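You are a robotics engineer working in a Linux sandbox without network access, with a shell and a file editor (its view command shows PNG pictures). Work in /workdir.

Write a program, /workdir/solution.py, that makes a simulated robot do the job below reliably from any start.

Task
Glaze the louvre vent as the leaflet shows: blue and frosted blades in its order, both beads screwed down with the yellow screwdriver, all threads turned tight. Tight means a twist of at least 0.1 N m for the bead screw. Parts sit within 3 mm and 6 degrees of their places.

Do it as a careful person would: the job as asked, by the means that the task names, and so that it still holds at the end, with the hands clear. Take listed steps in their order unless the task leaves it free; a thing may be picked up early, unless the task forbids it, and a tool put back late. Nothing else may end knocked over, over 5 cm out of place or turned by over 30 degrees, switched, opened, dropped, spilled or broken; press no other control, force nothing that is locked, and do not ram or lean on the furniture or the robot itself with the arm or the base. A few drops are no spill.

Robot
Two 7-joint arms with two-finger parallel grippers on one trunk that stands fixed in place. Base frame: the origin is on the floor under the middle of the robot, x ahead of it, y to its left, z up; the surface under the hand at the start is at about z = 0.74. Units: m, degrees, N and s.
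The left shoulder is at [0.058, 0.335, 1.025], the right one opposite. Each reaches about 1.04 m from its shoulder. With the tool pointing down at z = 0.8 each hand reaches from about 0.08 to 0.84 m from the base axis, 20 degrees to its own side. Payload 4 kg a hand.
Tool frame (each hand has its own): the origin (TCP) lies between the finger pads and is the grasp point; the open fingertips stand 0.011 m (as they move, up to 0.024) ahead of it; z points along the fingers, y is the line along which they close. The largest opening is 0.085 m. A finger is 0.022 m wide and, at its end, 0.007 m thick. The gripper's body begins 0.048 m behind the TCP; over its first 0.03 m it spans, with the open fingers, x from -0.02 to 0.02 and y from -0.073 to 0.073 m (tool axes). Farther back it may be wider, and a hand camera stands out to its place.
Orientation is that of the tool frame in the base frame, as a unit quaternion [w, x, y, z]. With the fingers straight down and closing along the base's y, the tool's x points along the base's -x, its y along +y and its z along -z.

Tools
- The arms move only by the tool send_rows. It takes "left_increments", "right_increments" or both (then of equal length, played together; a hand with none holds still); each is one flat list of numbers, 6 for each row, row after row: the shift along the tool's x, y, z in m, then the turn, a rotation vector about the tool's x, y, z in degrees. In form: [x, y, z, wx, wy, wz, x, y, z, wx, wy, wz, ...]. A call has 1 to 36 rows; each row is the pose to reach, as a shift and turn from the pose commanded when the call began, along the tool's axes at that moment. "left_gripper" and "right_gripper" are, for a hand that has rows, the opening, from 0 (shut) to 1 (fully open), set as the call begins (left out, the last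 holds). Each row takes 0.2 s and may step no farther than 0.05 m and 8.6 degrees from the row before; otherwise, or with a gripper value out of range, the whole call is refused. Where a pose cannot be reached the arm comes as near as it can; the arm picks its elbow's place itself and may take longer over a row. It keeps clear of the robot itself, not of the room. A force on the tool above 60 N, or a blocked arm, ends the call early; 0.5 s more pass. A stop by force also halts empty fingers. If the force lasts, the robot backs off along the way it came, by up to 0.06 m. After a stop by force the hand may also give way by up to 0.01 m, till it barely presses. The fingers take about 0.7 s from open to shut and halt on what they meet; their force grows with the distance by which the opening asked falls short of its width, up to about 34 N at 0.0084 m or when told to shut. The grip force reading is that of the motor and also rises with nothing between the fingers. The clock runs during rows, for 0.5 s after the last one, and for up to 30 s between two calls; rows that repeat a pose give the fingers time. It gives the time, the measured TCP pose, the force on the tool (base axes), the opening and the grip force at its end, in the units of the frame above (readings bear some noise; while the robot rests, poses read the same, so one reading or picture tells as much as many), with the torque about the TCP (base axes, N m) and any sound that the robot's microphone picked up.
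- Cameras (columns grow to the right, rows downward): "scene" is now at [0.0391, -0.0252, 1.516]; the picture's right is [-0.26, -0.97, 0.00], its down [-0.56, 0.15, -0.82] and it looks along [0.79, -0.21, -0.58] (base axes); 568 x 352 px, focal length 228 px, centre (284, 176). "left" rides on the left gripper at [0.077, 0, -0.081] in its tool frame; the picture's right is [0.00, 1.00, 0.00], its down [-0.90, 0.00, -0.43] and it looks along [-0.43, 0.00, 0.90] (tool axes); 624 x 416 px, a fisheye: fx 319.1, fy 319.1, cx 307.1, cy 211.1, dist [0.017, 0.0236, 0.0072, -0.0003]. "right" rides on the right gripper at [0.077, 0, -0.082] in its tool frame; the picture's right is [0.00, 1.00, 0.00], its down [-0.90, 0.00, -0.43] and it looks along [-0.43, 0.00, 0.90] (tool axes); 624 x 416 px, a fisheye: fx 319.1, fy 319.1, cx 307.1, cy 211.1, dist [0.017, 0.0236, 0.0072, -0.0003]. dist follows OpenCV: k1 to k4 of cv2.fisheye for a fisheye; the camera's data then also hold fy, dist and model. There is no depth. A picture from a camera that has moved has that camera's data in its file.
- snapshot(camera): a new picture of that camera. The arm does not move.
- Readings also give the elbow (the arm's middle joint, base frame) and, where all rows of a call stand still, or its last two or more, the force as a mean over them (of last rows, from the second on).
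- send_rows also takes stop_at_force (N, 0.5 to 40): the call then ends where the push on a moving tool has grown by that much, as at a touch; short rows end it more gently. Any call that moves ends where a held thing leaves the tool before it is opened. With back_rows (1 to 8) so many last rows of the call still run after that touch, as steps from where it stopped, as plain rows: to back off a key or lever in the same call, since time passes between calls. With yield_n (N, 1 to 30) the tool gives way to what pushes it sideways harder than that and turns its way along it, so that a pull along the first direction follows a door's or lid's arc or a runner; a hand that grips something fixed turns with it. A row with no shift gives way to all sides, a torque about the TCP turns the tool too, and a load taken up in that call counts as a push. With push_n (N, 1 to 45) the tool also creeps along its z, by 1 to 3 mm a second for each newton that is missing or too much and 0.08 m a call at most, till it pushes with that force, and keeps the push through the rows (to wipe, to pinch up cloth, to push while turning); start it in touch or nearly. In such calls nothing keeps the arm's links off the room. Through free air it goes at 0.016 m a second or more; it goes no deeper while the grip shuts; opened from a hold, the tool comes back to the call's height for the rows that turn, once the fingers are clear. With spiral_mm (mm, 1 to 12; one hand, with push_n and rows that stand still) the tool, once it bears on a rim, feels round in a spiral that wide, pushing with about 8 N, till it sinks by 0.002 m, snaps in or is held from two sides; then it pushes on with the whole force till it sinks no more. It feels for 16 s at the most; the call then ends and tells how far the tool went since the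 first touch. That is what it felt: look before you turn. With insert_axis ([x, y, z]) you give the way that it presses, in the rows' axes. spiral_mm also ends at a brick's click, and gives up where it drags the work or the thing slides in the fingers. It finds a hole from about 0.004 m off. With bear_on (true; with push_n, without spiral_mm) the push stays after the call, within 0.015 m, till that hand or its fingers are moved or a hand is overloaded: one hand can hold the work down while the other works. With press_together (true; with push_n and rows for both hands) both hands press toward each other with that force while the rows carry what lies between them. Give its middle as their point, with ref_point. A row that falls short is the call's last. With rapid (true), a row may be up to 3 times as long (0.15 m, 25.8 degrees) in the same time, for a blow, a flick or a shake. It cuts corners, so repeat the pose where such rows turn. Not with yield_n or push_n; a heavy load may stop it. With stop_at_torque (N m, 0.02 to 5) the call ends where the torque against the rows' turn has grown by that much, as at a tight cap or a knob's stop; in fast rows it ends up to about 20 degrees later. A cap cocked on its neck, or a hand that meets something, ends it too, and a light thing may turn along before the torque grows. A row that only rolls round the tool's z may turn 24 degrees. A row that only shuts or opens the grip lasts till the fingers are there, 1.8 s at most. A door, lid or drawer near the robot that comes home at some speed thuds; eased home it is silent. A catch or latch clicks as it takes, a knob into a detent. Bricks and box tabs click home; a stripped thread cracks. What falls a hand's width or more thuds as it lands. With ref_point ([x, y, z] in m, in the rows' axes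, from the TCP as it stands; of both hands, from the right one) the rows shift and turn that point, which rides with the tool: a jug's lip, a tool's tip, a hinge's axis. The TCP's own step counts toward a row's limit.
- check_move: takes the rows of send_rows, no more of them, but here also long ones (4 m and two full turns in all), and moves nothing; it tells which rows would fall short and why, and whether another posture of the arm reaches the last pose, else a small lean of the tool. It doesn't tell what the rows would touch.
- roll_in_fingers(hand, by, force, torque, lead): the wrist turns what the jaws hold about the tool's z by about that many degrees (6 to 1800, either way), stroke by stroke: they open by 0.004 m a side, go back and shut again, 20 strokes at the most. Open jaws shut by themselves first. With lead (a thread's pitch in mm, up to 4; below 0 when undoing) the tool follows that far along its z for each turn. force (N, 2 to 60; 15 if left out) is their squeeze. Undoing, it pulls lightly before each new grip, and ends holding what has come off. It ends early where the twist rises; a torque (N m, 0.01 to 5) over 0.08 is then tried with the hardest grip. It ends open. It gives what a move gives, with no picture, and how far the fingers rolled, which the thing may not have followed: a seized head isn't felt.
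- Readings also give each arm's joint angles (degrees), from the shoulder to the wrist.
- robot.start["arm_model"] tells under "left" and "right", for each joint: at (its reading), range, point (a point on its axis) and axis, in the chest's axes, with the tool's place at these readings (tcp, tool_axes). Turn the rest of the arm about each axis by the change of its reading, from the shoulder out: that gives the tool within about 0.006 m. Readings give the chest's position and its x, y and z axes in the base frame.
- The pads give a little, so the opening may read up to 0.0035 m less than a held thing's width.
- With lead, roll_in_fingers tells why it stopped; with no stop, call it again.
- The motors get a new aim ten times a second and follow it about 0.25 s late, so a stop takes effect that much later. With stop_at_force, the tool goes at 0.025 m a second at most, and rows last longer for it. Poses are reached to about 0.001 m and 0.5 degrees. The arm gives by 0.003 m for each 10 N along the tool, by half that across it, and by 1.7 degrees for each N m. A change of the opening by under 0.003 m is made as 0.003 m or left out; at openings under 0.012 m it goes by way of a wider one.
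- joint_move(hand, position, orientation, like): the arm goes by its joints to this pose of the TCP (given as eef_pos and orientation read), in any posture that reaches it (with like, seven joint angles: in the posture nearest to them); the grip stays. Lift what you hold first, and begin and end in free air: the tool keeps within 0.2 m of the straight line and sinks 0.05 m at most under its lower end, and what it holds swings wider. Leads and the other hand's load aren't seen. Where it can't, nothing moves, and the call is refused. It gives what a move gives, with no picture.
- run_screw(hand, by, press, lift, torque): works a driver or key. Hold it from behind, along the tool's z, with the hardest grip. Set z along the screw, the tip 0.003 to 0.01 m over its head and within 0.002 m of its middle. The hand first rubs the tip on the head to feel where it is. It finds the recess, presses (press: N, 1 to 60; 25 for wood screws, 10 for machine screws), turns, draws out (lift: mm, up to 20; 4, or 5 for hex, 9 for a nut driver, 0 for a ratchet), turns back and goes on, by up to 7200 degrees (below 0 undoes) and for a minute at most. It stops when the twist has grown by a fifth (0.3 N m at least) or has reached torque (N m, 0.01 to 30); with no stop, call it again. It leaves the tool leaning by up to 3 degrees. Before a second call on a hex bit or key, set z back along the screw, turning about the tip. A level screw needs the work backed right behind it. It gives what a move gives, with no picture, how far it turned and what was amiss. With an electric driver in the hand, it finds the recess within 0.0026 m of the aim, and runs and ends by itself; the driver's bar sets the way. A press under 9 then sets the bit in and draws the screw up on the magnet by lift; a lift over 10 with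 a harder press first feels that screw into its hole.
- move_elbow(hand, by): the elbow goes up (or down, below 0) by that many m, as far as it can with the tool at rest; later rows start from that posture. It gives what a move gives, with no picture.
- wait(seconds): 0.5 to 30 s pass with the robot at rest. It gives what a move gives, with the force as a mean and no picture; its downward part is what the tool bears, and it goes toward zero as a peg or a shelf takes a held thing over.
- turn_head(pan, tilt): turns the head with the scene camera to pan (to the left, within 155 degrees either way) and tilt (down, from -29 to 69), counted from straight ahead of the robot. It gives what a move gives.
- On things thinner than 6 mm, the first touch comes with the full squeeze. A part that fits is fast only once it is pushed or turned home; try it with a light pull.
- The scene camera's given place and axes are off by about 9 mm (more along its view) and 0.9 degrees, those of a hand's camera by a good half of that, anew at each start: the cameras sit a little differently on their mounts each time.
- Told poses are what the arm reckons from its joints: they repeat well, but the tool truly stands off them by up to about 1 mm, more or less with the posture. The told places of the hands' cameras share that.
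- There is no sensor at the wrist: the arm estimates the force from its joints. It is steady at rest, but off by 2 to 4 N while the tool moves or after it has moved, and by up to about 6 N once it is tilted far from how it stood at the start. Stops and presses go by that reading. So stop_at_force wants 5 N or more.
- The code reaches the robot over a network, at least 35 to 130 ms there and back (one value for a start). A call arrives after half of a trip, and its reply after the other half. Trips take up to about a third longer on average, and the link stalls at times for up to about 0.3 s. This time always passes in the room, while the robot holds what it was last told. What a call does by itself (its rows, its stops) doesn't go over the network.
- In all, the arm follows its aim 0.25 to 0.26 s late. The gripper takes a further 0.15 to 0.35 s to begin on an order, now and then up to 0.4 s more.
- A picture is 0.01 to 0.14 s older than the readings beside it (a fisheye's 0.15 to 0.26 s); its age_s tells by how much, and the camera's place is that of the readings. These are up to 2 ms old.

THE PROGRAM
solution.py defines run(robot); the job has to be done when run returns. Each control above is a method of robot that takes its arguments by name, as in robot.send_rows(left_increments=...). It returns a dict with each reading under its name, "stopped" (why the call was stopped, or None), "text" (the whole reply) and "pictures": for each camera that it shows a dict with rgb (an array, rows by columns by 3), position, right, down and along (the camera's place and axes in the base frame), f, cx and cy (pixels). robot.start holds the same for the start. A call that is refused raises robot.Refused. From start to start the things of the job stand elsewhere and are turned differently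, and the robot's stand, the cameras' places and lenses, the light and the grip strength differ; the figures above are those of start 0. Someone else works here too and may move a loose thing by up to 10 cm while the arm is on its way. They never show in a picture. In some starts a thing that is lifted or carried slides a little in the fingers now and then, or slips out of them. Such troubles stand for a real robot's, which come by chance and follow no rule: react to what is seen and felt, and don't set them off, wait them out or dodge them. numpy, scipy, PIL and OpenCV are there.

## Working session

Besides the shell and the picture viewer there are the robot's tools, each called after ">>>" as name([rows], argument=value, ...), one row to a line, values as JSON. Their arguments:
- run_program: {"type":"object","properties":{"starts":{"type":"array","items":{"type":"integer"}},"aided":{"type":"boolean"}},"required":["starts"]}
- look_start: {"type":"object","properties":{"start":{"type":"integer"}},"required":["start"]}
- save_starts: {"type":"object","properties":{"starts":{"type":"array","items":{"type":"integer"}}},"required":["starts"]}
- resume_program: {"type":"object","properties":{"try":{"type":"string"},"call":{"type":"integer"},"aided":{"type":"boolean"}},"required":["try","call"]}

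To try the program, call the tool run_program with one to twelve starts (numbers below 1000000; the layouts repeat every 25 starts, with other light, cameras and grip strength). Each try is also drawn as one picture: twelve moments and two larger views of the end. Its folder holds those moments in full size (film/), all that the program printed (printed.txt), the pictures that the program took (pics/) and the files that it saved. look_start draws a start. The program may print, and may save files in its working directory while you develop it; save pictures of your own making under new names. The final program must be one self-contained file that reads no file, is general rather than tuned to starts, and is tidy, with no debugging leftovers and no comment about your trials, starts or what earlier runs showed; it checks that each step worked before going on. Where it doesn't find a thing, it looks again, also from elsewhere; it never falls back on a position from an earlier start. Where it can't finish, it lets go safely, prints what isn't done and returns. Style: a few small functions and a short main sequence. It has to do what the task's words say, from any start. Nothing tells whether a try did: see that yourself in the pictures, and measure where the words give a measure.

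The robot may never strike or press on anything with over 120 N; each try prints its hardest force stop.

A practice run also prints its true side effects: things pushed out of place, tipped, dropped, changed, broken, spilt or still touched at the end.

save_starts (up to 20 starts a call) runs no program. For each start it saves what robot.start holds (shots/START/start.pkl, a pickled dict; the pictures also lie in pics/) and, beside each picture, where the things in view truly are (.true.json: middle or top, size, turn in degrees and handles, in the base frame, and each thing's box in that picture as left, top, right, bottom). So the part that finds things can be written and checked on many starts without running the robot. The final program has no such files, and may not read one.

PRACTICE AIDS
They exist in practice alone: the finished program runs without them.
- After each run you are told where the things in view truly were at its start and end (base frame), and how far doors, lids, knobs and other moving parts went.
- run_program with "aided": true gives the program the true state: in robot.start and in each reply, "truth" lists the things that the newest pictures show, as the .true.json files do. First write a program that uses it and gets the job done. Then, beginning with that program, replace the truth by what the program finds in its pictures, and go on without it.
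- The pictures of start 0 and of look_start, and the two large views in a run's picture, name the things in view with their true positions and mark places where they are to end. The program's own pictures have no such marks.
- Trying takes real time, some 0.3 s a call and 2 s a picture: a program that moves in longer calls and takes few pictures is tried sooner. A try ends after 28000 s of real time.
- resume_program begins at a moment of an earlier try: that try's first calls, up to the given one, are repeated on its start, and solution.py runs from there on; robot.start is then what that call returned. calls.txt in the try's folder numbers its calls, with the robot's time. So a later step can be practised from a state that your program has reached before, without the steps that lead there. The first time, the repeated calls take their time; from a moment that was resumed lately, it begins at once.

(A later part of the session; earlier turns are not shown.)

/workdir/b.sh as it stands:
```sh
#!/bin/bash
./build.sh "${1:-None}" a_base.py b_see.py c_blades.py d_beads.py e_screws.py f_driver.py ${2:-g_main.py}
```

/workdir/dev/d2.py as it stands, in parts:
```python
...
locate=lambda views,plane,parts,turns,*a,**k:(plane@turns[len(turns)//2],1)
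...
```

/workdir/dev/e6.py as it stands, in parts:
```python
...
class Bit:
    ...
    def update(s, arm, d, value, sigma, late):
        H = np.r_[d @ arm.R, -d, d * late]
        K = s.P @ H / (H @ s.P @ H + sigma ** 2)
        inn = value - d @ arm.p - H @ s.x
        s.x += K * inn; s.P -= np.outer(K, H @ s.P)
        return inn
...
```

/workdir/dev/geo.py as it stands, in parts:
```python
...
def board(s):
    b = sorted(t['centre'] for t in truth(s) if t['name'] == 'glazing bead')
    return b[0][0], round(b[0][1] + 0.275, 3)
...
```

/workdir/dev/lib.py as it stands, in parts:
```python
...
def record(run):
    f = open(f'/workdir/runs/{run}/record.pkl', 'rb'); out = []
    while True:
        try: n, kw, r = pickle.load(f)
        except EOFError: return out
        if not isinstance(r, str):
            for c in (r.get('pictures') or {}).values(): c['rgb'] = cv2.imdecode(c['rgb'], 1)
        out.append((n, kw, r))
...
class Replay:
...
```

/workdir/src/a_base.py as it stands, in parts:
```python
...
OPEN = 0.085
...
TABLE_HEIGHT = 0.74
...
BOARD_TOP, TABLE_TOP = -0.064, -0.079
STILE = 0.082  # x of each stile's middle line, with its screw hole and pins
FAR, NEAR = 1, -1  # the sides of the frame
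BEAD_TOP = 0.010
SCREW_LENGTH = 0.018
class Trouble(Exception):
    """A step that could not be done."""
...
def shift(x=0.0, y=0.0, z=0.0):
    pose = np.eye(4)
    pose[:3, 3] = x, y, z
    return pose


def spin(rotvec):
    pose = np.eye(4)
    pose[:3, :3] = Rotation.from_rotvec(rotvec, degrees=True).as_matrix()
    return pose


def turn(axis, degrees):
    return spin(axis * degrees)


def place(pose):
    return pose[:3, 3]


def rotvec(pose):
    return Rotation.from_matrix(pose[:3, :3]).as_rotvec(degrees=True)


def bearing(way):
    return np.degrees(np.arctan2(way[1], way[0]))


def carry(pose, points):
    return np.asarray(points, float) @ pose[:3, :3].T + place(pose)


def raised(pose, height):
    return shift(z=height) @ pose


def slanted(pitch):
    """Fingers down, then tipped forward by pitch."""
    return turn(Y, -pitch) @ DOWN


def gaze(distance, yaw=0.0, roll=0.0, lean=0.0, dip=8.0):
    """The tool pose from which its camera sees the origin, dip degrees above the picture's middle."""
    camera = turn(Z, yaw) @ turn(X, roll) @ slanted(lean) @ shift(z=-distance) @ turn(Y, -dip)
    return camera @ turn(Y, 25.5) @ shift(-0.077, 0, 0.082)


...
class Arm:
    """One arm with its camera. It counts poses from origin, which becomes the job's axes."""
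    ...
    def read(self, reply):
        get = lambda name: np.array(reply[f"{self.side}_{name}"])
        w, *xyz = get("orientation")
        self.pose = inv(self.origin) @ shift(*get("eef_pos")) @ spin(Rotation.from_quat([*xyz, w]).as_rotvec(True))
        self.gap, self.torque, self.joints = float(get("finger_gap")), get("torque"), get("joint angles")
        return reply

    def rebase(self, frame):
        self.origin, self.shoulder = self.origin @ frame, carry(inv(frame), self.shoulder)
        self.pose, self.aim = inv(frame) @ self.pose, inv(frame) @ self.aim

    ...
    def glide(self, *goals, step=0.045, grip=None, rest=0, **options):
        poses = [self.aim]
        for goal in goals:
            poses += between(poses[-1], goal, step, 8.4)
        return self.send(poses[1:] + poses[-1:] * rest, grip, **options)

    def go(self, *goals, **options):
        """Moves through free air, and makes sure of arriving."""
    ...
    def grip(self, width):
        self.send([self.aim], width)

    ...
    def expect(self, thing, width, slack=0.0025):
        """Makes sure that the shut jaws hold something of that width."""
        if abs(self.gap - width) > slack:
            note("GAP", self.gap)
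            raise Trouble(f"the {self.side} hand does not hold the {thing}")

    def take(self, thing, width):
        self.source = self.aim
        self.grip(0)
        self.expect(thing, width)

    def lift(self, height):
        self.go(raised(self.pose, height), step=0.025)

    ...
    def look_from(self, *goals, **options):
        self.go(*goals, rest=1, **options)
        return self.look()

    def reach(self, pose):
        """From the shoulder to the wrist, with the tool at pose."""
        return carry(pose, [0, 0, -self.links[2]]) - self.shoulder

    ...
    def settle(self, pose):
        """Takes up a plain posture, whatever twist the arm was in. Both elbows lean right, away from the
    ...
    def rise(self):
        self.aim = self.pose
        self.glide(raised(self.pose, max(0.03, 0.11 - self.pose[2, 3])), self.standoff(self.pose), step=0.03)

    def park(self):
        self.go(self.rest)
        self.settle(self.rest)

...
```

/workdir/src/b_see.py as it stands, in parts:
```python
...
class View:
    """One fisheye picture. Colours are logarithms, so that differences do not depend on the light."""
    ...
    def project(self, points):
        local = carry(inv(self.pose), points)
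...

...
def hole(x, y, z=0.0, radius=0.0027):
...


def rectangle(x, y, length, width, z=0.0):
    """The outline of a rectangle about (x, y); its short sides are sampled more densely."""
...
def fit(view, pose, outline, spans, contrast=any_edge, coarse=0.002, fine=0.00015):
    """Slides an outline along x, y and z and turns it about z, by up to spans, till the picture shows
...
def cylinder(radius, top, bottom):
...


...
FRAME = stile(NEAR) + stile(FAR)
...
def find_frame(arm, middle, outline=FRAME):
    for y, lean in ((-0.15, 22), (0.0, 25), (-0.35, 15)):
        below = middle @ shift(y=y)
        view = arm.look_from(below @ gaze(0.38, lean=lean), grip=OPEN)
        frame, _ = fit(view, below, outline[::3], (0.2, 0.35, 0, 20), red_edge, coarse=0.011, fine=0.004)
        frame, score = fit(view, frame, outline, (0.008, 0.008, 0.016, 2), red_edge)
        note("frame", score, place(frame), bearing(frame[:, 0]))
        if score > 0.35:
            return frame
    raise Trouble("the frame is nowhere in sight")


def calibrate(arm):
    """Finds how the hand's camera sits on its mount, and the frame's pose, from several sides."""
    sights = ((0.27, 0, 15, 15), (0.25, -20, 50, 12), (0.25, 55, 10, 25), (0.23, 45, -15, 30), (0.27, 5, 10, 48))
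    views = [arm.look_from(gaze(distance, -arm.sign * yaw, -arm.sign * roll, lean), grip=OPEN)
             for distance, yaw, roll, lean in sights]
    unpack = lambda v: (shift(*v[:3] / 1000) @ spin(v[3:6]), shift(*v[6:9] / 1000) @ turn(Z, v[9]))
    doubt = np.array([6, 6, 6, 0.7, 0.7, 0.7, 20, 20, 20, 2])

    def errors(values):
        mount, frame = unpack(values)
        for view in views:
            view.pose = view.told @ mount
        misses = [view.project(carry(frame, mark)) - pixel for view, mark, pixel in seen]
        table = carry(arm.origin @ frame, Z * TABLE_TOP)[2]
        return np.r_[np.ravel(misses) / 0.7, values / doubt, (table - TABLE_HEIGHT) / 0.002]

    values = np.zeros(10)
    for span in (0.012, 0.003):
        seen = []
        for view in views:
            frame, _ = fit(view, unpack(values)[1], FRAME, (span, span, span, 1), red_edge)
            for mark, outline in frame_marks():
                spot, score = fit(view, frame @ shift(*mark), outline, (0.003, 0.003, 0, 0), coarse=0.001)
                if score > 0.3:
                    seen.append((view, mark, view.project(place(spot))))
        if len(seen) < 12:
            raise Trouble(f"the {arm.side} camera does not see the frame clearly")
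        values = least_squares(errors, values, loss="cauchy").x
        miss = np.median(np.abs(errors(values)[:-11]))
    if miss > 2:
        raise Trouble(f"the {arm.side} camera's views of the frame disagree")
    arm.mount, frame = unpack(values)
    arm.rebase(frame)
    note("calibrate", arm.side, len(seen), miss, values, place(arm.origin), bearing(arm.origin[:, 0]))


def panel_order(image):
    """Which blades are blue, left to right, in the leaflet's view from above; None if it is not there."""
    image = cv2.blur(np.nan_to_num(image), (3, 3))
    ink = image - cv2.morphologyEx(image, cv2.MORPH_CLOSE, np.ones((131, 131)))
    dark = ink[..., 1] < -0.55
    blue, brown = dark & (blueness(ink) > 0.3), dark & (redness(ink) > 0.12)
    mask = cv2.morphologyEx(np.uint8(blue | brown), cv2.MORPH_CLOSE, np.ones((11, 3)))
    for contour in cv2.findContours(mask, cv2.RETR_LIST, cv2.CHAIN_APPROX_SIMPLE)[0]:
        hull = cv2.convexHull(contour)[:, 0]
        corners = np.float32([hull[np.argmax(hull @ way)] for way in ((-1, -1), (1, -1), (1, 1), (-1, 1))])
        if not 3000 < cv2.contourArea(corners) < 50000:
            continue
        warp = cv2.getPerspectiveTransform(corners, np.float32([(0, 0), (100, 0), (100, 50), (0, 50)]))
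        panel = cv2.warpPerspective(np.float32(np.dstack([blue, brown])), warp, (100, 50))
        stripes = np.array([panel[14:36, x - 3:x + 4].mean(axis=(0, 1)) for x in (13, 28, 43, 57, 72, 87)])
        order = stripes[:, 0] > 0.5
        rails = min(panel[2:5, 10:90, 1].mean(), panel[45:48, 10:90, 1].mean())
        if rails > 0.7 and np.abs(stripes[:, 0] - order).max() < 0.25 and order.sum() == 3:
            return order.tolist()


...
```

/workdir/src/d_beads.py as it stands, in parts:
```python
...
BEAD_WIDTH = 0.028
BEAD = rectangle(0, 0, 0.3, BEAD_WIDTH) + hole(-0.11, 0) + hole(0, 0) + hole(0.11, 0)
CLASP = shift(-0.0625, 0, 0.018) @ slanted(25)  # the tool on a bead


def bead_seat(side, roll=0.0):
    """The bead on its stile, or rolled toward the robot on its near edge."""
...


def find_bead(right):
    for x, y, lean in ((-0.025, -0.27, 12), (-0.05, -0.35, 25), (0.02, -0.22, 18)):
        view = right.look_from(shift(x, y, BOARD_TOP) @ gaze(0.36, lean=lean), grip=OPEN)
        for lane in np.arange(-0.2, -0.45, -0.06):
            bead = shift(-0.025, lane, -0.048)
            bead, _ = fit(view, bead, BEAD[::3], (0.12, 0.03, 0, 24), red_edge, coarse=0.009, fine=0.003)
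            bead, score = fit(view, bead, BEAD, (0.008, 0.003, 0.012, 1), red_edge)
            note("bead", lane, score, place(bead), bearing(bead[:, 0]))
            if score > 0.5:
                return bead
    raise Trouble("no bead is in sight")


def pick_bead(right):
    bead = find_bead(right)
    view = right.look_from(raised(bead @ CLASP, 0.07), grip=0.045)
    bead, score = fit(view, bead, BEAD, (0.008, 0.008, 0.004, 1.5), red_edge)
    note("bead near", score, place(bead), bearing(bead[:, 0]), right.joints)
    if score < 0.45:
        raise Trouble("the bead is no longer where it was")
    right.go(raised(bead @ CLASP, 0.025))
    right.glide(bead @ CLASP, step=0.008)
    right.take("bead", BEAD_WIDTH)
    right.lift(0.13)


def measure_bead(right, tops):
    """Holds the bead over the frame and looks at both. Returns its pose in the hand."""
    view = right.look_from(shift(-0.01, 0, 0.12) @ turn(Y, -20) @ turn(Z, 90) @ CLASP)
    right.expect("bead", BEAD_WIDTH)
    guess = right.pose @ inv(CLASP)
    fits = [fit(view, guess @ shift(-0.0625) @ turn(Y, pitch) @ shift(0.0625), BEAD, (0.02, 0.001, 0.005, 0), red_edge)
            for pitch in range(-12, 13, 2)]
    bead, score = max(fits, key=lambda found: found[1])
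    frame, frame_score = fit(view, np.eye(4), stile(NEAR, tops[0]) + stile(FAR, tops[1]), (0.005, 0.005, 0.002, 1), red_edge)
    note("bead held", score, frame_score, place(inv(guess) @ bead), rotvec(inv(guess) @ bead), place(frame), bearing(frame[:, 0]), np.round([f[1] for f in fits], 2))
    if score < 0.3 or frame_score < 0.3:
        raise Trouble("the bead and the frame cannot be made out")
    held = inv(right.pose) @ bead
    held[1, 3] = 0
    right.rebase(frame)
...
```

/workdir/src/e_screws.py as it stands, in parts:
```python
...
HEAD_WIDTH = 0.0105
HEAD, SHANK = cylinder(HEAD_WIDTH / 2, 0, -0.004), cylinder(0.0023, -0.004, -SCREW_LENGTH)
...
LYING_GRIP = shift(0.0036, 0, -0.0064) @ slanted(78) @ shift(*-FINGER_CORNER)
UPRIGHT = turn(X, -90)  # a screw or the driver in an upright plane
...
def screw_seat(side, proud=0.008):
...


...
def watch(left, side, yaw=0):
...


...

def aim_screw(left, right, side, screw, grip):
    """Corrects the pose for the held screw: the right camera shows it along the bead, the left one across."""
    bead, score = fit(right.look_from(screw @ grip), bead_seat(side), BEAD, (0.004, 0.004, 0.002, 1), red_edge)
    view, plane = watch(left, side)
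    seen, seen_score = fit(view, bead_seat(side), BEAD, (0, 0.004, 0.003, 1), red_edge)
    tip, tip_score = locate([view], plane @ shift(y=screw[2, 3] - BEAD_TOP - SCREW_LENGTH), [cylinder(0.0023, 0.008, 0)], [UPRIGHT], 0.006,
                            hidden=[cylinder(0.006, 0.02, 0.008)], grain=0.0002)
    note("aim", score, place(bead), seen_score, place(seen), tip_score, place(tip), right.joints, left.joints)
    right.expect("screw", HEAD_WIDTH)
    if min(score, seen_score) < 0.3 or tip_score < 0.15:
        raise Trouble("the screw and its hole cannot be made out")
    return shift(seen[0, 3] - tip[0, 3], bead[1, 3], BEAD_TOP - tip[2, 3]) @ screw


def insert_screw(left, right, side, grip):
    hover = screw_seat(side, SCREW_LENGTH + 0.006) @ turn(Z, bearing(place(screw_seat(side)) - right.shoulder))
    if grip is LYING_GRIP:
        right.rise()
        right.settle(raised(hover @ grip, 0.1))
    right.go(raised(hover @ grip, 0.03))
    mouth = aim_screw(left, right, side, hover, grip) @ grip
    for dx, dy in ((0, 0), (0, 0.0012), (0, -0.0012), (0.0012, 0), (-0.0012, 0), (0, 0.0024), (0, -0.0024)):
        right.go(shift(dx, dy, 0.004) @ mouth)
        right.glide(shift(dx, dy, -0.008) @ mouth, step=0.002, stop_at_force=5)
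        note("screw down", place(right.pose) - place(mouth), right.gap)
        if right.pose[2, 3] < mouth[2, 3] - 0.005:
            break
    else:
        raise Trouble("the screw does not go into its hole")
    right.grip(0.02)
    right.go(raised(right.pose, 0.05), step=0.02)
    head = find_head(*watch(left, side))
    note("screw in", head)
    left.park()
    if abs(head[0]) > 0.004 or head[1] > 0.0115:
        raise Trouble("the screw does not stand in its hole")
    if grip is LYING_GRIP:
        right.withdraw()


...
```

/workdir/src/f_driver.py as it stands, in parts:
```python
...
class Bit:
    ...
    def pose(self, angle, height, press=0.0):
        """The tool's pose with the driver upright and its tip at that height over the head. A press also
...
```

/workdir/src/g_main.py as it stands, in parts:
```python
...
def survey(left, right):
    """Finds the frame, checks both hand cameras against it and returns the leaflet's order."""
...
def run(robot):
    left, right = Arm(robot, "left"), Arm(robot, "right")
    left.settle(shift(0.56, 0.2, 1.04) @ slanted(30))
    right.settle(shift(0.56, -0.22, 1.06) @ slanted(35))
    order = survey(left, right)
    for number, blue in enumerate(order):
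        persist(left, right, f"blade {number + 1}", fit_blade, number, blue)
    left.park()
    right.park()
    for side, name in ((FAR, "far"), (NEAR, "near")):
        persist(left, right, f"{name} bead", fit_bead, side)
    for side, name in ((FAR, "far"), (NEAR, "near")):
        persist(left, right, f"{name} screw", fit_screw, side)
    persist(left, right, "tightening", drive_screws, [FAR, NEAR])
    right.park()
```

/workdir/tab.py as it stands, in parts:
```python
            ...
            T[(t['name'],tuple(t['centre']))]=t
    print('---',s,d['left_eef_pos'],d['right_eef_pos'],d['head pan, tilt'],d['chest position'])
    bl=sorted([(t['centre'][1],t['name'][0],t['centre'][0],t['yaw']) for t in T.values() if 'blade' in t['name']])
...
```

View /workdir/pics/b.png

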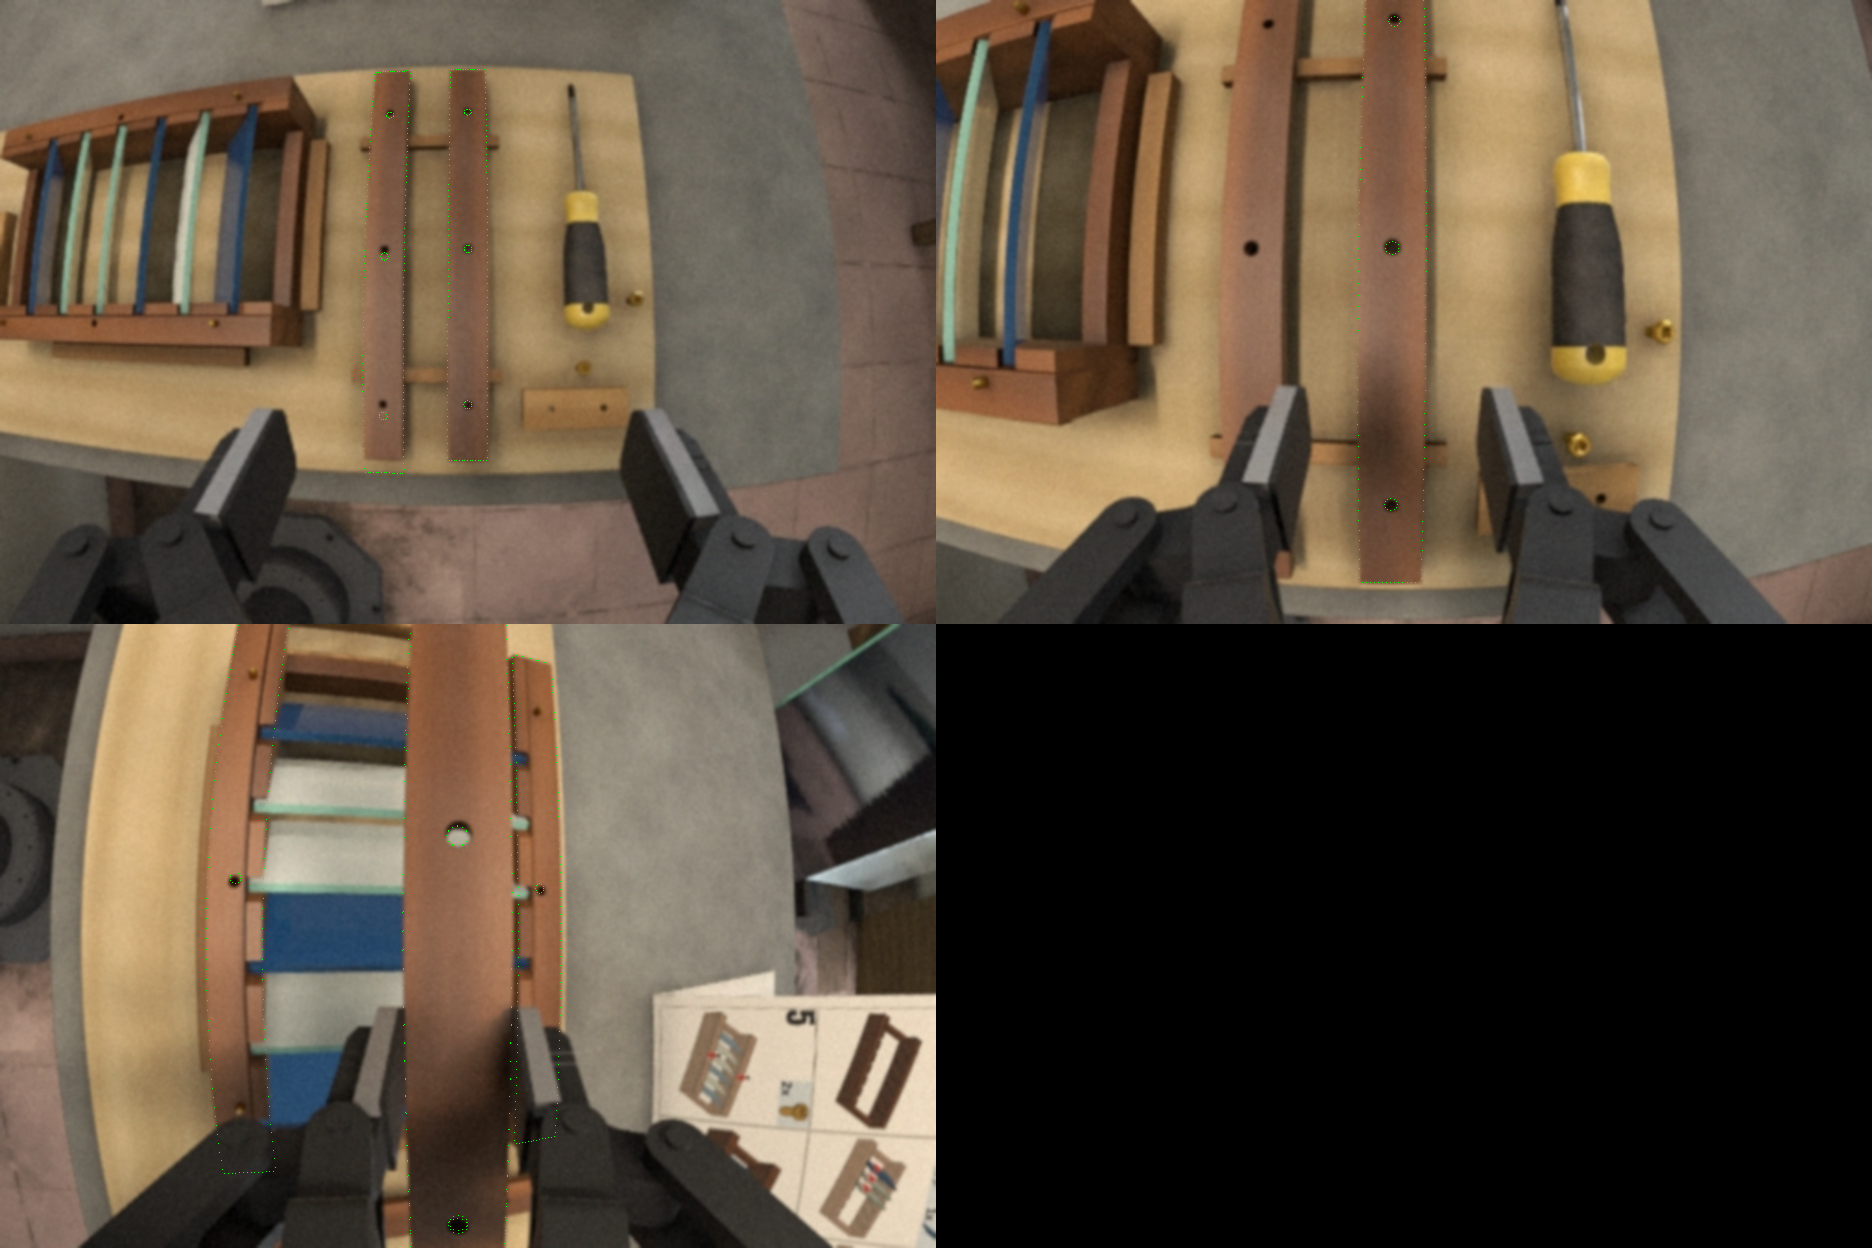

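```bash
cd /workdir; cat > dev/s4.py <<'E'
exec(open('/workdir/dev/lib.py').read())
r=Replay('019_start4'); V={}
ol=Arm.look
def look(s):
    v=ol(s); v.side=s.side; v.origin=s.origin.copy(); v.arm=s; V[r.n]=v; return v
Arm.look=look
on=note; note=lambda *a:on(*a) if a[0]=='calibrate' else None
try: run(r)
except (Done,Trouble) as e: print(e)
for n,v in V.items():
    if v.side=='right':
        v.pose=inv(shift(0.72,-0.15,0.819))@v.origin@v.told@v.arm.mount
        f,s=fit(v,np.eye(4),FRAME,(0.006,0.006,0.0,1),red_edge); g,t=fit(v,np.eye(4),FRAME,(0.006,0.006,0.005,1),red_edge)
        hs=[fit(v,shift(x),hole(0,0),(0.006,0.006,0,0),coarse=0.001) for x in (-STILE,STILE)]
        print(n,np.round(place(v.pose),2),round(float(s),2),np.round(place(f)*1e3,1),round(bearing(f[:,0]),2),'|',round(float(t),2),np.round(place(g)*1e3,1),[(np.round(h[:2,3]*1e3,1).tolist(),round(float(q),2)) for h,q in hs], r.rec[n][2]['pictures']['right'].get('age_s'))
for i in (193,194,195): print(i,{k:r.rec[i][2].get(k) for k in ('time','right_eef_pos','right_orientation','right_joint angles')}, len(r.rec[i][1].get('right_increments',[]))//6)
print(r.rec[194][2]['pictures']['right']['position'])
E
python dev/s4.py | tail -22
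```

```text
8 [-0.07 -0.07  0.25] 0.47 [ 1.3 -0.3  0. ] 0.05 | 0.48 [0.7 0.1 1.2] [([-81.1, 0.6], 1.0), ([84.6, 0.6], 0.99)] 0.218
10 [-0.11 -0.15  0.16] 0.39 [ 0.7 -1.8  0. ] -0.09 | 0.43 [ 0.  -1.7  1.9] [([-81.1, 1.7], 0.99), ([85.6, 2.4], 0.93)] 0.213
12 [-0.03 -0.11  0.22] 0.51 [ 1.  -0.1  0. ] -0.07 | 0.53 [0.9 0.2 1. ] [([-81.7, 1.2], 1.0), ([84.0, 1.2], 1.0)] 0.195
14 [-0.12 -0.04  0.19] 0.39 [ 1.5 -1.1  0. ] 0.12 | 0.45 [ 0.4 -0.2  2.1] [([-80.6, 0.1], 1.0), ([85.5, 0.6], 0.98)] 0.22
16 [-0.2  -0.05  0.18] 0.37 [2.5 0.2 0. ] 0.19 | 0.42 [-0.3  1.1  2.5] [([-79.9, 0.9], 1.0), ([87.1, 1.4], 0.86)] 0.202
18 [ 0.   -0.25  0.25] 0.17 [ 1.  -1.2  0. ] -0.02 | 0.18 [ 1.9  0.2 -2.4] [([-89.3, -7.3], 0.0), ([83.7, 1.9], 0.99)] 0.21
176 [-0.1  -0.27  0.29] 0.48 [ 2.4 -0.8  0. ] 0.35 | 0.49 [ 1.4 -4.4  2.4] [([-80.0, 2.2], 0.99), ([85.7, 2.7], 0.97)] 0.197
178 [-0.05 -0.28  0.15] 0.14 [3.2 2.1 0. ] -0.64 | 0.14 [1.5 0.5 0.7] [([-89.3, -7.3], 0.0), ([74.7, -7.3], 0.0)] 0.22
184 [-0.1  -0.27  0.29] 0.48 [ 2.3 -0.5  0. ] 0.43 | 0.48 [ 1.3 -4.2  1.9] [([-80.3, 2.3], 0.98), ([85.0, 2.7], 0.96)] 0.219
186 [-0.2  -0.35  0.26] 0.38 [ 2.3 -3.   0. ] -0.09 | 0.38 [ 1.7 -4.   0.7] [([-79.8, 2.3], 0.9), ([85.9, 3.3], 0.76)] 0.195
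188 [-0.05 -0.28  0.15] 0.13 [2.2 1.  0. ] -0.24 | 0.14 [1.4 0.3 1. ] [([-89.3, -7.3], 0.0), ([74.7, -7.3], 0.0)] 0.207
194 [-0.05 -0.03  0.24] 0.4 [2.9 3.7 0. ] -0.1 | 0.4 [2.8 3.4 0.4] [([-80.0, 1.9], 1.0), ([85.7, 2.1], 0.99)] 0.194
215 [-0.1  -0.27  0.29] 0.49 [2.2 0.4 0. ] 0.19 | 0.49 [ 1.5 -2.9  1.9] [([-79.9, 2.6], 0.99), ([85.3, 2.9], 0.98)] 0.202
217 [-0.2  -0.35  0.26] 0.38 [ 2.5 -2.8  0. ] 0.05 | 0.38 [ 1.4 -4.5  1.3] [([-79.8, 2.2], 0.9), ([86.0, 3.0], 0.77)] 0.191
219 [-0.05 -0.27  0.15] 0.14 [2.5 2.4 0. ] -0.4 | 0.15 [0.9 0.2 0.7] [([-89.3, -7.3], 0.0), ([74.7, -7.3], 0.0)] 0.216
225 [-0.1  -0.27  0.29] 0.48 [ 2.1 -0.6  0. ] 0.19 | 0.49 [ 1.5 -2.2  1.6] [([-80.1, 3.4], 0.99), ([85.2, 4.2], 0.96)] 0.209
227 [-0.2  -0.35  0.26] 0.38 [ 3.2 -2.9  0. ] -0.07 | 0.38 [ 2.4 -4.2  1. ] [([-79.2, 2.5], 0.94), ([86.1, 3.1], 0.8)] 0.205
229 [-0.05 -0.27  0.15] 0.15 [ 2.6 -2.8  0. ] -0.71 | 0.15 [ 2.6 -2.8  0. ] [([-89.3, -7.3], 0.0), ([74.7, -7.3], 0.0)] 0.21
193 {'time': 316.9, 'right_eef_pos': [0.7044, -0.2122, 0.9576], 'right_orientation': [-0.032, 0.653, 0.707, 0.272], 'right_joint angles': [-32.5, 59.1, -73.5, 74.6, 44.1, 54.4, 63.0]} 12
194 {'time': None, 'right_eef_pos': None, 'right_orientation': None, 'right_joint angles': None} 0
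195 {'time': 319.6, 'right_eef_pos': [0.8007, -0.2097, 0.8649], 'right_orientation': [-0.104, 0.678, 0.7, 0.201], 'right_joint angles': [-11.5, 76.6, -67.4, 28.0, 41.3, 78.5, 79.6]} 5
[ 0.6683 -0.177   1.0589]
```

```bash
cd /workdir; grep -H calibrate runs/019*/notes.txt runs/018_start{13,21}/notes.txt | sed 's#runs/##; s#/notes.txt##' | cut -c1-200; cat > dev/s5.py <<'E'
exec(open('/workdir/dev/lib.py').read())
for run_ in ('019_start4','019_start1'):
    rec=record(run_)
    for i,x in enumerate(rec):
        if not isinstance(x[2],str) and x[2].get('stopped') and 'left the tool' in x[2]['stopped']: print(run_,i,x[2]['time'],x[2]['left_eef_pos'],rec[i-1][2]['left_eef_pos'],x[2]['text'][-300:].replace('\n',' | '))
E
python dev/s5.py; grep -E "STOP|EXTRA" runs/019_start4/notes.txt | cut -c1-150 | sort -k2 | uniq -c -f1 | head
```

```text
019_start1:[37|16] calibrate right 29 0.4983 [ 1.4578 -5.5324 -0.1113  0.0031  0.0258  0.3517  7.2873 -2.2836  0.6503 -0.3525] [0.7197 0.0489 0.8186] -0.3525
019_start1:[63|30] calibrate left 29 0.2719 [ 3.2541 -0.0344 -3.1552 -0.2493 -0.1204  0.361   7.5275 -2.1432  0.7603 -0.2038] [0.7199 0.049  0.8187] -0.2038
019_start11:[36|16] calibrate right 29 0.3705 [ 5.7582 -2.8115 -1.4535  0.0559 -0.0159  0.0654  4.492  -3.3517  0.6885  0.0068] [0.7713 0.0487 0.8185] 0.0541
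019_start11:[63|30] calibrate left 29 0.5316 [-1.28   -0.1072  3.0911  0.2386 -0.2002  0.1404  2.2999 -1.7187  0.453  -0.6274] [0.7691 0.0504 0.8183] -0.5801
019_start16:[35|16] calibrate right 29 0.3552 [ 2.5426 -1.3424 -1.4967 -0.2537  0.0157  0.0527  1.814  -4.6394 -0.7055 -0.0484] [ 0.7206 -0.0011  0.8192] 0.1531
019_start16:[61|30] calibrate left 29 0.5887 [-2.7018 -0.1427 -3.4082  0.0274  0.0082 -0.124   2.2024 -4.2922 -4.2273 -0.4903] [ 0.721  -0.0008  0.8157] -0.2888
019_start4:[36|16] calibrate right 29 0.3942 [ 1.4616  0.1311  1.4628  0.3318 -0.082   0.0215  2.9149 -2.0412 -0.9088  0.0087] [ 0.7209 -0.1498  0.8208] 0.0324
019_start4:[62|30] calibrate left 29 0.5442 [-1.1349 -3.1385 -3.1797 -0.6085 -0.4741 -0.2398  2.1567 -3.1045 -2.8391 -0.1317] [ 0.7202 -0.1509  0.8188] -0.108
018_start13:[36|16] calibrate right 29 0.3838 [ 0.7838  3.2307 -1.0237 -0.362   0.0955  0.2744 -2.0512 -3.302  -2.5648 -0.1126] [0.7199 0.0001 0.8185] 0.1801
018_start13:[61|30] calibrate left 29 0.4593 [-2.8824  0.1733  2.8739 -0.3969  0.0538  0.247  -1.9582 -4.459  -2.365  -0.4419] [ 0.72   -0.0011  0.8187] -0.1492
018_start21:[35|16] calibrate right 29 0.4164 [ 1.5985 -1.3649  2.8166  0.2062 -0.3364 -0.1857  3.8385  0.9501 -0.0519  0.1014] [ 0.7699 -0.0507  0.8191] 0.1724
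018_start21:[61|30] calibrate left 29 0.4919 [ 0.439   4.867   0.4997  0.26    0.225  -0.2593  4.8977  1.6522 -1.5992 -0.1533] [ 0.7709 -0.05    0.8175] -0.0823
019_start1 156 254.8 [0.6956, 0.4034, 0.9104] [0.6956, 0.4028, 0.8235] ] | left joints allow a turn about the tool's z of: [210.0, -230.0] | chest position: [-0.0, -0.0002, 1.0247] | chest axes: [[1.0, 0.0, 0.0], [0.0, 1.0, 0.0], [0.0, 0.0, 1.0]] | head pan, tilt: [7.2, 49.2] | stopped in row 5 (left hand): the held thing left the tool; the commanded pose is now the measured one
      6 [133|72] EXTRA [('left hand out of reach, approached as far as the arm can', 'row 1')]
      1 [139|75] STOP stopped in row 17 (right hand): the force on the tool changed by as much as was asked; the commanded pose now 
      1 [324|198] STOP stopped in row 6 (right hand): the force on the tool changed by as much as was asked; the commanded pose now l
      5 [322|196] STOP stopped in row 7 (right hand): the force on the tool changed by as much as was asked; the commanded pose now l
```

```bash
cd /workdir; cat > dev/s6.py <<'E'
exec(open('/workdir/dev/lib.py').read())
import inspect
src=open('/workdir/src/b_see.py').read()
body=src[src.index('def calibrate'):src.index('def panel_order')]
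data={}
def grab(arm,views,seen): data[(cur,arm.side)]=(arm.origin.copy(),views,list(seen))
exec(body.replace('    if miss > 2:','    grab(arm,views,seen)\n    if miss > 2:'))
note=lambda *a:None
for cur in ('019_start1','019_start11','019_start16','019_start4','018_start13','018_start21'):
    r=Replay(cur); l,rr=Arm(r,'left'),Arm(r,'right')
    l.settle(shift(0.56,0.2,1.04)@slanted(30)); rr.settle(shift(0.56,-0.22,1.06)@slanted(35)); survey(l,rr)
pickle.dump({k:(o,[v.__dict__|{'image':None} for v in vs],[(vs.index(v),m,p) for v,m,p in seen]) for k,(o,vs,seen) in data.items()},open('/workdir/dev/cal.pkl','wb'))
E
python dev/s6.py; cat > dev/s7.py <<'E'
exec(open('/workdir/dev/lib.py').read())
D=pickle.load(open('/workdir/dev/cal.pkl','rb'))
for mode in ('free','z','zf','zholes'):
  print(mode); E=[]
  for (run_,side),(o,vs,seen) in D.items():
    n=int(run_.split('start')[1]); bx,by=board(n); V=[]
    for d in vs: v=View.__new__(View); v.__dict__.update(d); v.f0=v.focus.copy(); V.append(v)
    def err(x):
        mount=shift(*x[:3]/1000)@spin(x[3:6]); fr=shift(*x[6:9]/1000)@turn(Z,x[9])
        if mode!='free': fr[2,3]=0.819-o[2,3]
        for v in V: v.pose=v.told@mount; v.focus=v.f0*(1+x[10]/100*(mode=='zf'))
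        err.fr=fr
        return np.r_[np.ravel([(V[i].project(carry(fr,m))-p)*(2.0 if mode=='zholes' and m[1]==0 else 1) for i,m,p in seen])/0.7,x/[6,6,6,.7,.7,.7,20,20,20,2,1]]
    s=least_squares(err,np.zeros(11),loss='cauchy'); err(s.x); e=(place(o@err.fr)-[bx+0.025,by,0.819])*1e3; E.append([*e,bearing((o@err.fr)[:,0]),np.median(abs(err(s.x)[:-11])),s.x[10]])
  E=np.array(E); print(np.round(E.T,2)); print('rms',np.sqrt((E**2).mean(0)))
E
python dev/s7.py
```

```text
free
[[-0.33 -0.1   1.34 -0.84  0.58  1.04  0.9   0.16 -0.11 -0.02 -0.14  0.96]
 [-1.1  -0.96 -1.25  0.36 -1.13 -0.79  0.17 -0.89  0.08 -1.08 -0.68  0.01]
 [-0.44 -0.32 -0.51 -0.76  0.18 -3.46  1.83 -0.17 -0.5  -0.3   0.1  -1.52]
 [-0.35 -0.2   0.05 -0.58  0.15 -0.25  0.04 -0.11  0.18 -0.15  0.17 -0.07]
 [ 0.49  0.27  0.37  0.53  0.36  0.58  0.38  0.55  0.39  0.46  0.42  0.53]
 [ 0.    0.    0.    0.    0.    0.    0.    0.    0.    0.    0.    0.  ]]
rms [0.6957 0.8263 1.2647 0.2404 0.4523 0.    ]
z
[[-0.52 -0.19  1.12 -1.27  0.66  0.15  1.27  0.1  -0.3  -0.04 -0.12  0.11]
 [-1.14 -0.92 -1.21  0.58 -1.09 -1.24  0.45 -0.87 -0.03 -1.07 -0.67  0.29]
 [ 0.    0.    0.    0.    0.    0.    0.    0.    0.    0.    0.    0.  ]
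 [-0.34 -0.26  0.01 -0.61  0.15  0.08 -0.04 -0.11  0.26 -0.15  0.16 -0.3 ]
 [ 0.55  0.31  0.37  0.67  0.32  0.89  0.58  0.51  0.37  0.48  0.4   0.66]
 [ 0.    0.    0.    0.    0.    0.    0.    0.    0.    0.    0.    0.  ]]
rms [0.6682 0.8815 0.     0.2587 0.5339 0.    ]
zf
[[-0.51 -0.19  1.13 -1.23  0.67 -0.65  1.3   0.11 -0.35 -0.05 -0.12  0.23]
 [-1.11 -0.92 -1.17  0.47 -1.07 -0.11  0.49 -0.84  0.03 -1.09 -0.67  0.2 ]
 [ 0.    0.    0.    0.    0.    0.    0.    0.    0.    0.    0.    0.  ]
 [-0.3  -0.26  0.02 -0.63  0.16 -0.97  0.01 -0.12  0.27 -0.15  0.16 -0.3 ]
 [ 0.52  0.31  0.35  0.65  0.39  0.81  0.54  0.5   0.37  0.44  0.4   0.55]
 [-0.57 -0.01 -0.54 -0.66 -0.32 -1.82 -0.35 -0.36 -0.87 -0.21  0.06 -0.86]]
rms [0.6981 0.7868 0.     0.3832 0.505  0.7227]
zholes
[[-0.36 -0.21  1.15 -1.32  0.66  1.13  1.09 -0.03 -0.35 -0.11 -0.04  0.06]
 [-1.18 -0.96 -1.05  0.51 -1.02 -1.17  0.54 -0.7  -0.07 -1.02 -0.82  0.22]
 [ 0.    0.    0.    0.    0.    0.    0.    0.    0.    0.    0.    0.  ]
 [-0.26 -0.25 -0.04 -0.58  0.18  0.21  0.09 -0.02  0.19 -0.17  0.26 -0.3 ]
 [ 0.68  0.37  0.38  0.66  0.44  1.02  0.63  0.58  0.5   0.57  0.48  0.74]
 [ 0.    0.    0.    0.    0.    0.    0.    0.    0.    0.    0.    0.  ]]
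rms [0.7228 0.8478 0.     0.2529 0.6142 0.    ]
```

```bash
cd /workdir/src; python - <<'E'
def sub(f,a,b):
    s=open(f).read(); assert a in s,(f,a); open(f,'w').write(s.replace(a,b))
sub('b_see.py','(0.008, 0.008, 0.016, 2), red_edge)','(0.008, 0.008, 0, 2), red_edge)')
sub('b_see.py','''(shift(*v[:3] / 1000) @ spin(v[3:6]), shift(*v[6:9] / 1000) @ turn(Z, v[9]))
    doubt = np.array([6, 6, 6, 0.7, 0.7, 0.7, 20, 20, 20, 2])''','''(shift(*v[:3] / 1000) @ spin(v[3:6]), shift(*v[6:8] / 1000) @ turn(Z, v[8]))
    doubt = np.array([6, 6, 6, 0.7, 0.7, 0.7, 20, 20, 2])''')
sub('b_see.py','''        table = carry(arm.origin @ frame, Z * TABLE_TOP)[2]
        return np.r_[np.ravel(misses) / 0.7, values / doubt, (table - TABLE_HEIGHT) / 0.002]

    values = np.zeros(10)''','''        return np.r_[np.ravel(misses) / 0.7, values / doubt]

    values = np.zeros(9)''')
sub('b_see.py','[:-11]','[:-9]')
sub('b_see.py','if score > 0.35:','if score > 0.3:')
s=open('d_beads.py').read()
s=s[:s.index('def find_bead')]+'''def find_bead(right):
    for x, y, lean in ((-0.025, -0.27, 12), (-0.05, -0.35, 25), (0.02, -0.22, 18)):
        view = right.look_from(shift(x, y, BOARD_TOP) @ gaze(0.36, lean=lean), grip=OPEN)
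        for lane in np.arange(-0.2, -0.45, -0.06):
            bead = shift(-0.025, lane, -0.046)
            bead, _ = fit(view, bead, BEAD[::3], (0.12, 0.03, 0, 24), red_edge, coarse=0.009, fine=0.003)
            bead, score = fit(view, bead, BEAD, (0.008, 0.003, 0, 1), red_edge)
            note("bead", lane, score, place(bead), bearing(bead[:, 0]))
            if score > 0.34:
                return bead
    raise Trouble("no bead is in sight")


def pick_bead(right):
    bead = find_bead(right)
    view = right.look_from(raised(bead @ CLASP, 0.07), grip=0.045)
    bead, score = fit(view, bead, BEAD, (0.008, 0.008, 0.009, 1.5), red_edge)
    note("bead near", score, place(bead), bearing(bead[:, 0]), right.joints)
    if score < 0.3:
        raise Trouble("the bead is no longer where it was")
    right.go(raised(bead @ CLASP, 0.025))
    right.glide(bead @ CLASP, step=0.008)
    right.take("bead", BEAD_WIDTH)
    right.lift(0.13)


def measure_bead(right, pose, held, pitches):
    """Brings the bead to pose and corrects how it lies in the hand. Also returns the picture."""
    view = right.look_from(pose @ inv(held))
    right.expect("bead", BEAD_WIDTH)
    jaws = place(CLASP)
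    tilted = [right.pose @ held @ shift(*jaws) @ turn(Y, pitch) @ shift(*-jaws) for pitch in pitches]
    bead, score = max((fit(view, guess, BEAD, (0.02, 0.003, 0.005, 0.6), red_edge) for guess in tilted), key=lambda found: found[1])
    note("bead held", score, place(inv(right.pose @ held) @ bead), rotvec(inv(right.pose @ held) @ bead))
    if score < 0.22:
        raise Trouble("the bead cannot be made out in the hand")
    return inv(right.pose) @ bead, view


def check_bead(view, side):
    """Makes sure that the bead lies flat on its pins."""
    seen, score = fit(view, bead_seat(side), BEAD + BEAD_HOLES, (0.008, 0.008, 0.012, 2), red_edge)
    off = inv(bead_seat(side)) @ seen
    note("bead seat", side, score, place(off), bearing(off[:, 0]))
    if score < 0.25 or norm(place(off)) > 0.0038 or abs(bearing(off[:, 0])) > 1.2:
        raise Trouble("a bead does not lie on its pins")


def fit_bead(left, right, side):
    pick_bead(right)
    held, _ = measure_bead(right, shift(-0.01, 0, 0.12) @ turn(Y, -20) @ turn(Z, 90), inv(CLASP), range(-12, 13, 2))
    roll = next((r for r in range(0, 30, 2) if norm(right.reach(raised(bead_seat(side, r) @ inv(held), 0.02))) < 0.72), 30)
    held, view = measure_bead(right, shift(-0.05 * side, 0, 0.025) @ bead_seat(side, roll), held, (-1, 0, 1))
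    holes = hole(-STILE, 0) + hole(STILE, 0, BEAD_TOP if side == NEAR else 0)
    frame, score = fit(view, np.eye(4), holes, (0.005, 0.005, 0.004, 1.5), coarse=0.001)
    note("holes", score, place(frame), bearing(frame[:, 0]))
    if score < 0.7:
        raise Trouble("the frame's holes cannot be made out")
    for dx, dy in PROBES:
        goal = shift(dx, dy) @ frame @ bead_seat(side, roll) @ inv(held)
        right.go(raised(goal, 0.014), step=0.02)
        right.glide(raised(goal, -0.003), step=0.003, stop_at_force=6)
        note("bead down", roll, place(right.pose) - place(goal), right.torque, right.joints)
        if right.pose[2, 3] < goal[2, 3] + 0.0025:
            break
    else:
        raise Trouble("a bead does not go onto its pins")
    right.rebase(raised(frame, -frame[2, 3]))
    right.grip(0.04)
    right.glide(right.aim @ shift(z=-0.04), step=0.02)
    check_bead(right.look_from(shift(side * STILE) @ turn(Y, -28) @ gaze(0.24, yaw=90), grip=OPEN), side)
    right.park()


'''
s=s.replace('BEAD = rectangle(0, 0, 0.3, BEAD_WIDTH) + hole(-0.11, 0) + hole(0, 0) + hole(0.11, 0)','''BEAD_HOLES = hole(-0.11, 0) + hole(0, 0) + hole(0.11, 0)
BEAD = rectangle(0, 0, 0.3, BEAD_WIDTH) + BEAD_HOLES''').replace('''  # the tool on a bead
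''','''  # the tool on a bead
PROBES = sorted(itertools.product((0, -0.0013, 0.0013), repeat=2), key=norm)  # shifts to try where a part sticks
''')
open('d_beads.py','w').write(s)
s=open('e_screws.py').read()
a=s.index('def aim_screw'); b=s.index('    right.grip(0.02)')
s=s[:a]+'''def aim_screw(left, right, side, hover, grip):
    """The held screw's pose with its tip at the hole: the right camera lines it up along the bead, the left one across."""
    view = right.look_from(shift(x=-0.035) @ hover @ grip)
    right.expect("screw", HEAD_WIDTH)
    mouth, score = fit(view, screw_seat(side, 0), hole(0, 0), (0.006, 0.006, 0, 0), coarse=0.001)
    head, head_score = locate([view], right.pose @ inv(grip), [HEAD], [np.eye(4)], 0.006)
    along = mouth[1, 3] - head[1, 3] + (right.pose @ inv(grip))[1, 3]
    note("aim right", score, place(mouth), head_score, place(inv(right.pose @ inv(grip)) @ head), right.joints)
    right.go(shift(y=along) @ hover @ grip, step=0.02)
    view, plane = watch(left, side)
    mouth, mouth_score = fit(view, screw_seat(side, 0), hole(0, 0), (0.005, 0, 0.003, 0), coarse=0.001)
    tip, tip_score = locate([view], plane @ shift(y=0.008), [cylinder(0.0023, 0.008, 0)], [UPRIGHT], 0.007,
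                            hidden=[cylinder(0.006, 0.02, 0.008)], grain=0.0002)
    note("aim left", mouth_score, place(mouth), tip_score, place(tip), left.joints)
    if min(score, mouth_score) < 0.35 or min(head_score, tip_score) < 0.15:
        raise Trouble("the screw and its hole cannot be made out")
    return shift(*(place(mouth) - place(tip)) * [1, 0, 1]) @ right.pose


def insert_screw(left, right, side, grip):
    hover = screw_seat(side, SCREW_LENGTH + 0.008) @ turn(Z, 10)
    if grip is LYING_GRIP:
        right.rise()
        right.settle(raised(hover @ grip, 0.1))
    right.go(shift(-0.035, 0, 0.03) @ hover @ grip)
    mouth = aim_screw(left, right, side, hover, grip)
    for dx, dy in PROBES:
        right.go(shift(dx, dy, 0.004) @ mouth)
        right.glide(shift(dx, dy, -0.008) @ mouth, step=0.002, stop_at_force=5)
        note("screw down", place(right.pose) - place(mouth), right.gap)
        if right.pose[2, 3] < mouth[2, 3] - 0.005:
            break
    else:
        raise Trouble("the screw does not go into its hole")
'''+s[b:]
open('e_screws.py','w').write(s)
E
cd ..; cat > src/t_noblades.py <<'E'
E
python - <<'E'
s=open('/workdir/src/g_main.py').read()
a=s.index('    for number, blue in enumerate(order)'); b=s.index('    for side, name in')
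open('/workdir/src/t_noblades.py','w').write(s[:a]+s[b:])
E
python dev/d2.py 11 22 2>&1 | grep -v " l elbow" | cut -c1-130| tail -14; ./b.sh None t_noblades.py
```

```text
11 (0.745, 0.05)
  screw1  r elbow y-by -0.48..-0.19 z>1.17 span 0.42..0.702 q -25:36 32:70 -44:-7 34:111 40:89 14:66 -119:-35
  screw-1 r elbow y-by -0.55..-0.16 z>1.23 span 0.34..0.676 q -42:49 24:62 -48:37 46:129 29:69 -30:48 -84:-37
  pickd   r elbow y-by -0.48..-0.21 z>1.18 span 0.50..0.683 q -24:39 28:68 -49:6 43:96 16:38 24:90 -51:164
  drive1  r elbow y-by -0.47..-0.11 z>1.12 span 0.42..0.701 q -15:43 47:78 -62:-1 35:111 -80:119 -76:-17 -73:71
  drive-1 r elbow y-by -0.40..-0.11 z>1.24 span 0.41..0.567 q -3:51 39:59 -41:-3 80:113 -74:88 -86:-44 -44:44
  back    r elbow y-by -0.48..-0.34 z>1.20 span 0.37..0.676 q -25:11 33:66 -49:-21 46:122 3:44 -61:86 -37:163
22 (0.695, 0.05)
  screw1  r elbow y-by -0.49..-0.17 z>1.22 span 0.37..0.660 q -31:42 27:63 -49:-17 52:121 43:94 15:71 -133:-40
  screw-1 r elbow y-by -0.56..-0.19 z>1.18 span 0.29..0.633 q -40:31 20:69 -56:1 61:136 -51:113 -94:87 -170:47
  pickd   r elbow y-by -0.49..-0.48 z>1.22 span 0.46..0.634 q -31:-15 29:62 -49:-39 61:104 25:46 35:90 -42:160
  drive1  r elbow y-by -0.47..-0.11 z>1.18 span 0.38..0.659 q -16:46 45:69 -47:-1 53:120 -78:103 -78:-36 -60:60
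  drive-1 r elbow y-by -0.40..-0.12 z>1.26 span 0.37..0.529 q -2:53 36:56 -31:-4 89:121 -73:86 -91:-49 -38:39
  back    r elbow y-by -0.49..-0.34 z>1.24 span 0.32..0.629 q -31:12 29:60 -49:-20 62:130 4:46 -66:86 -42:160
```

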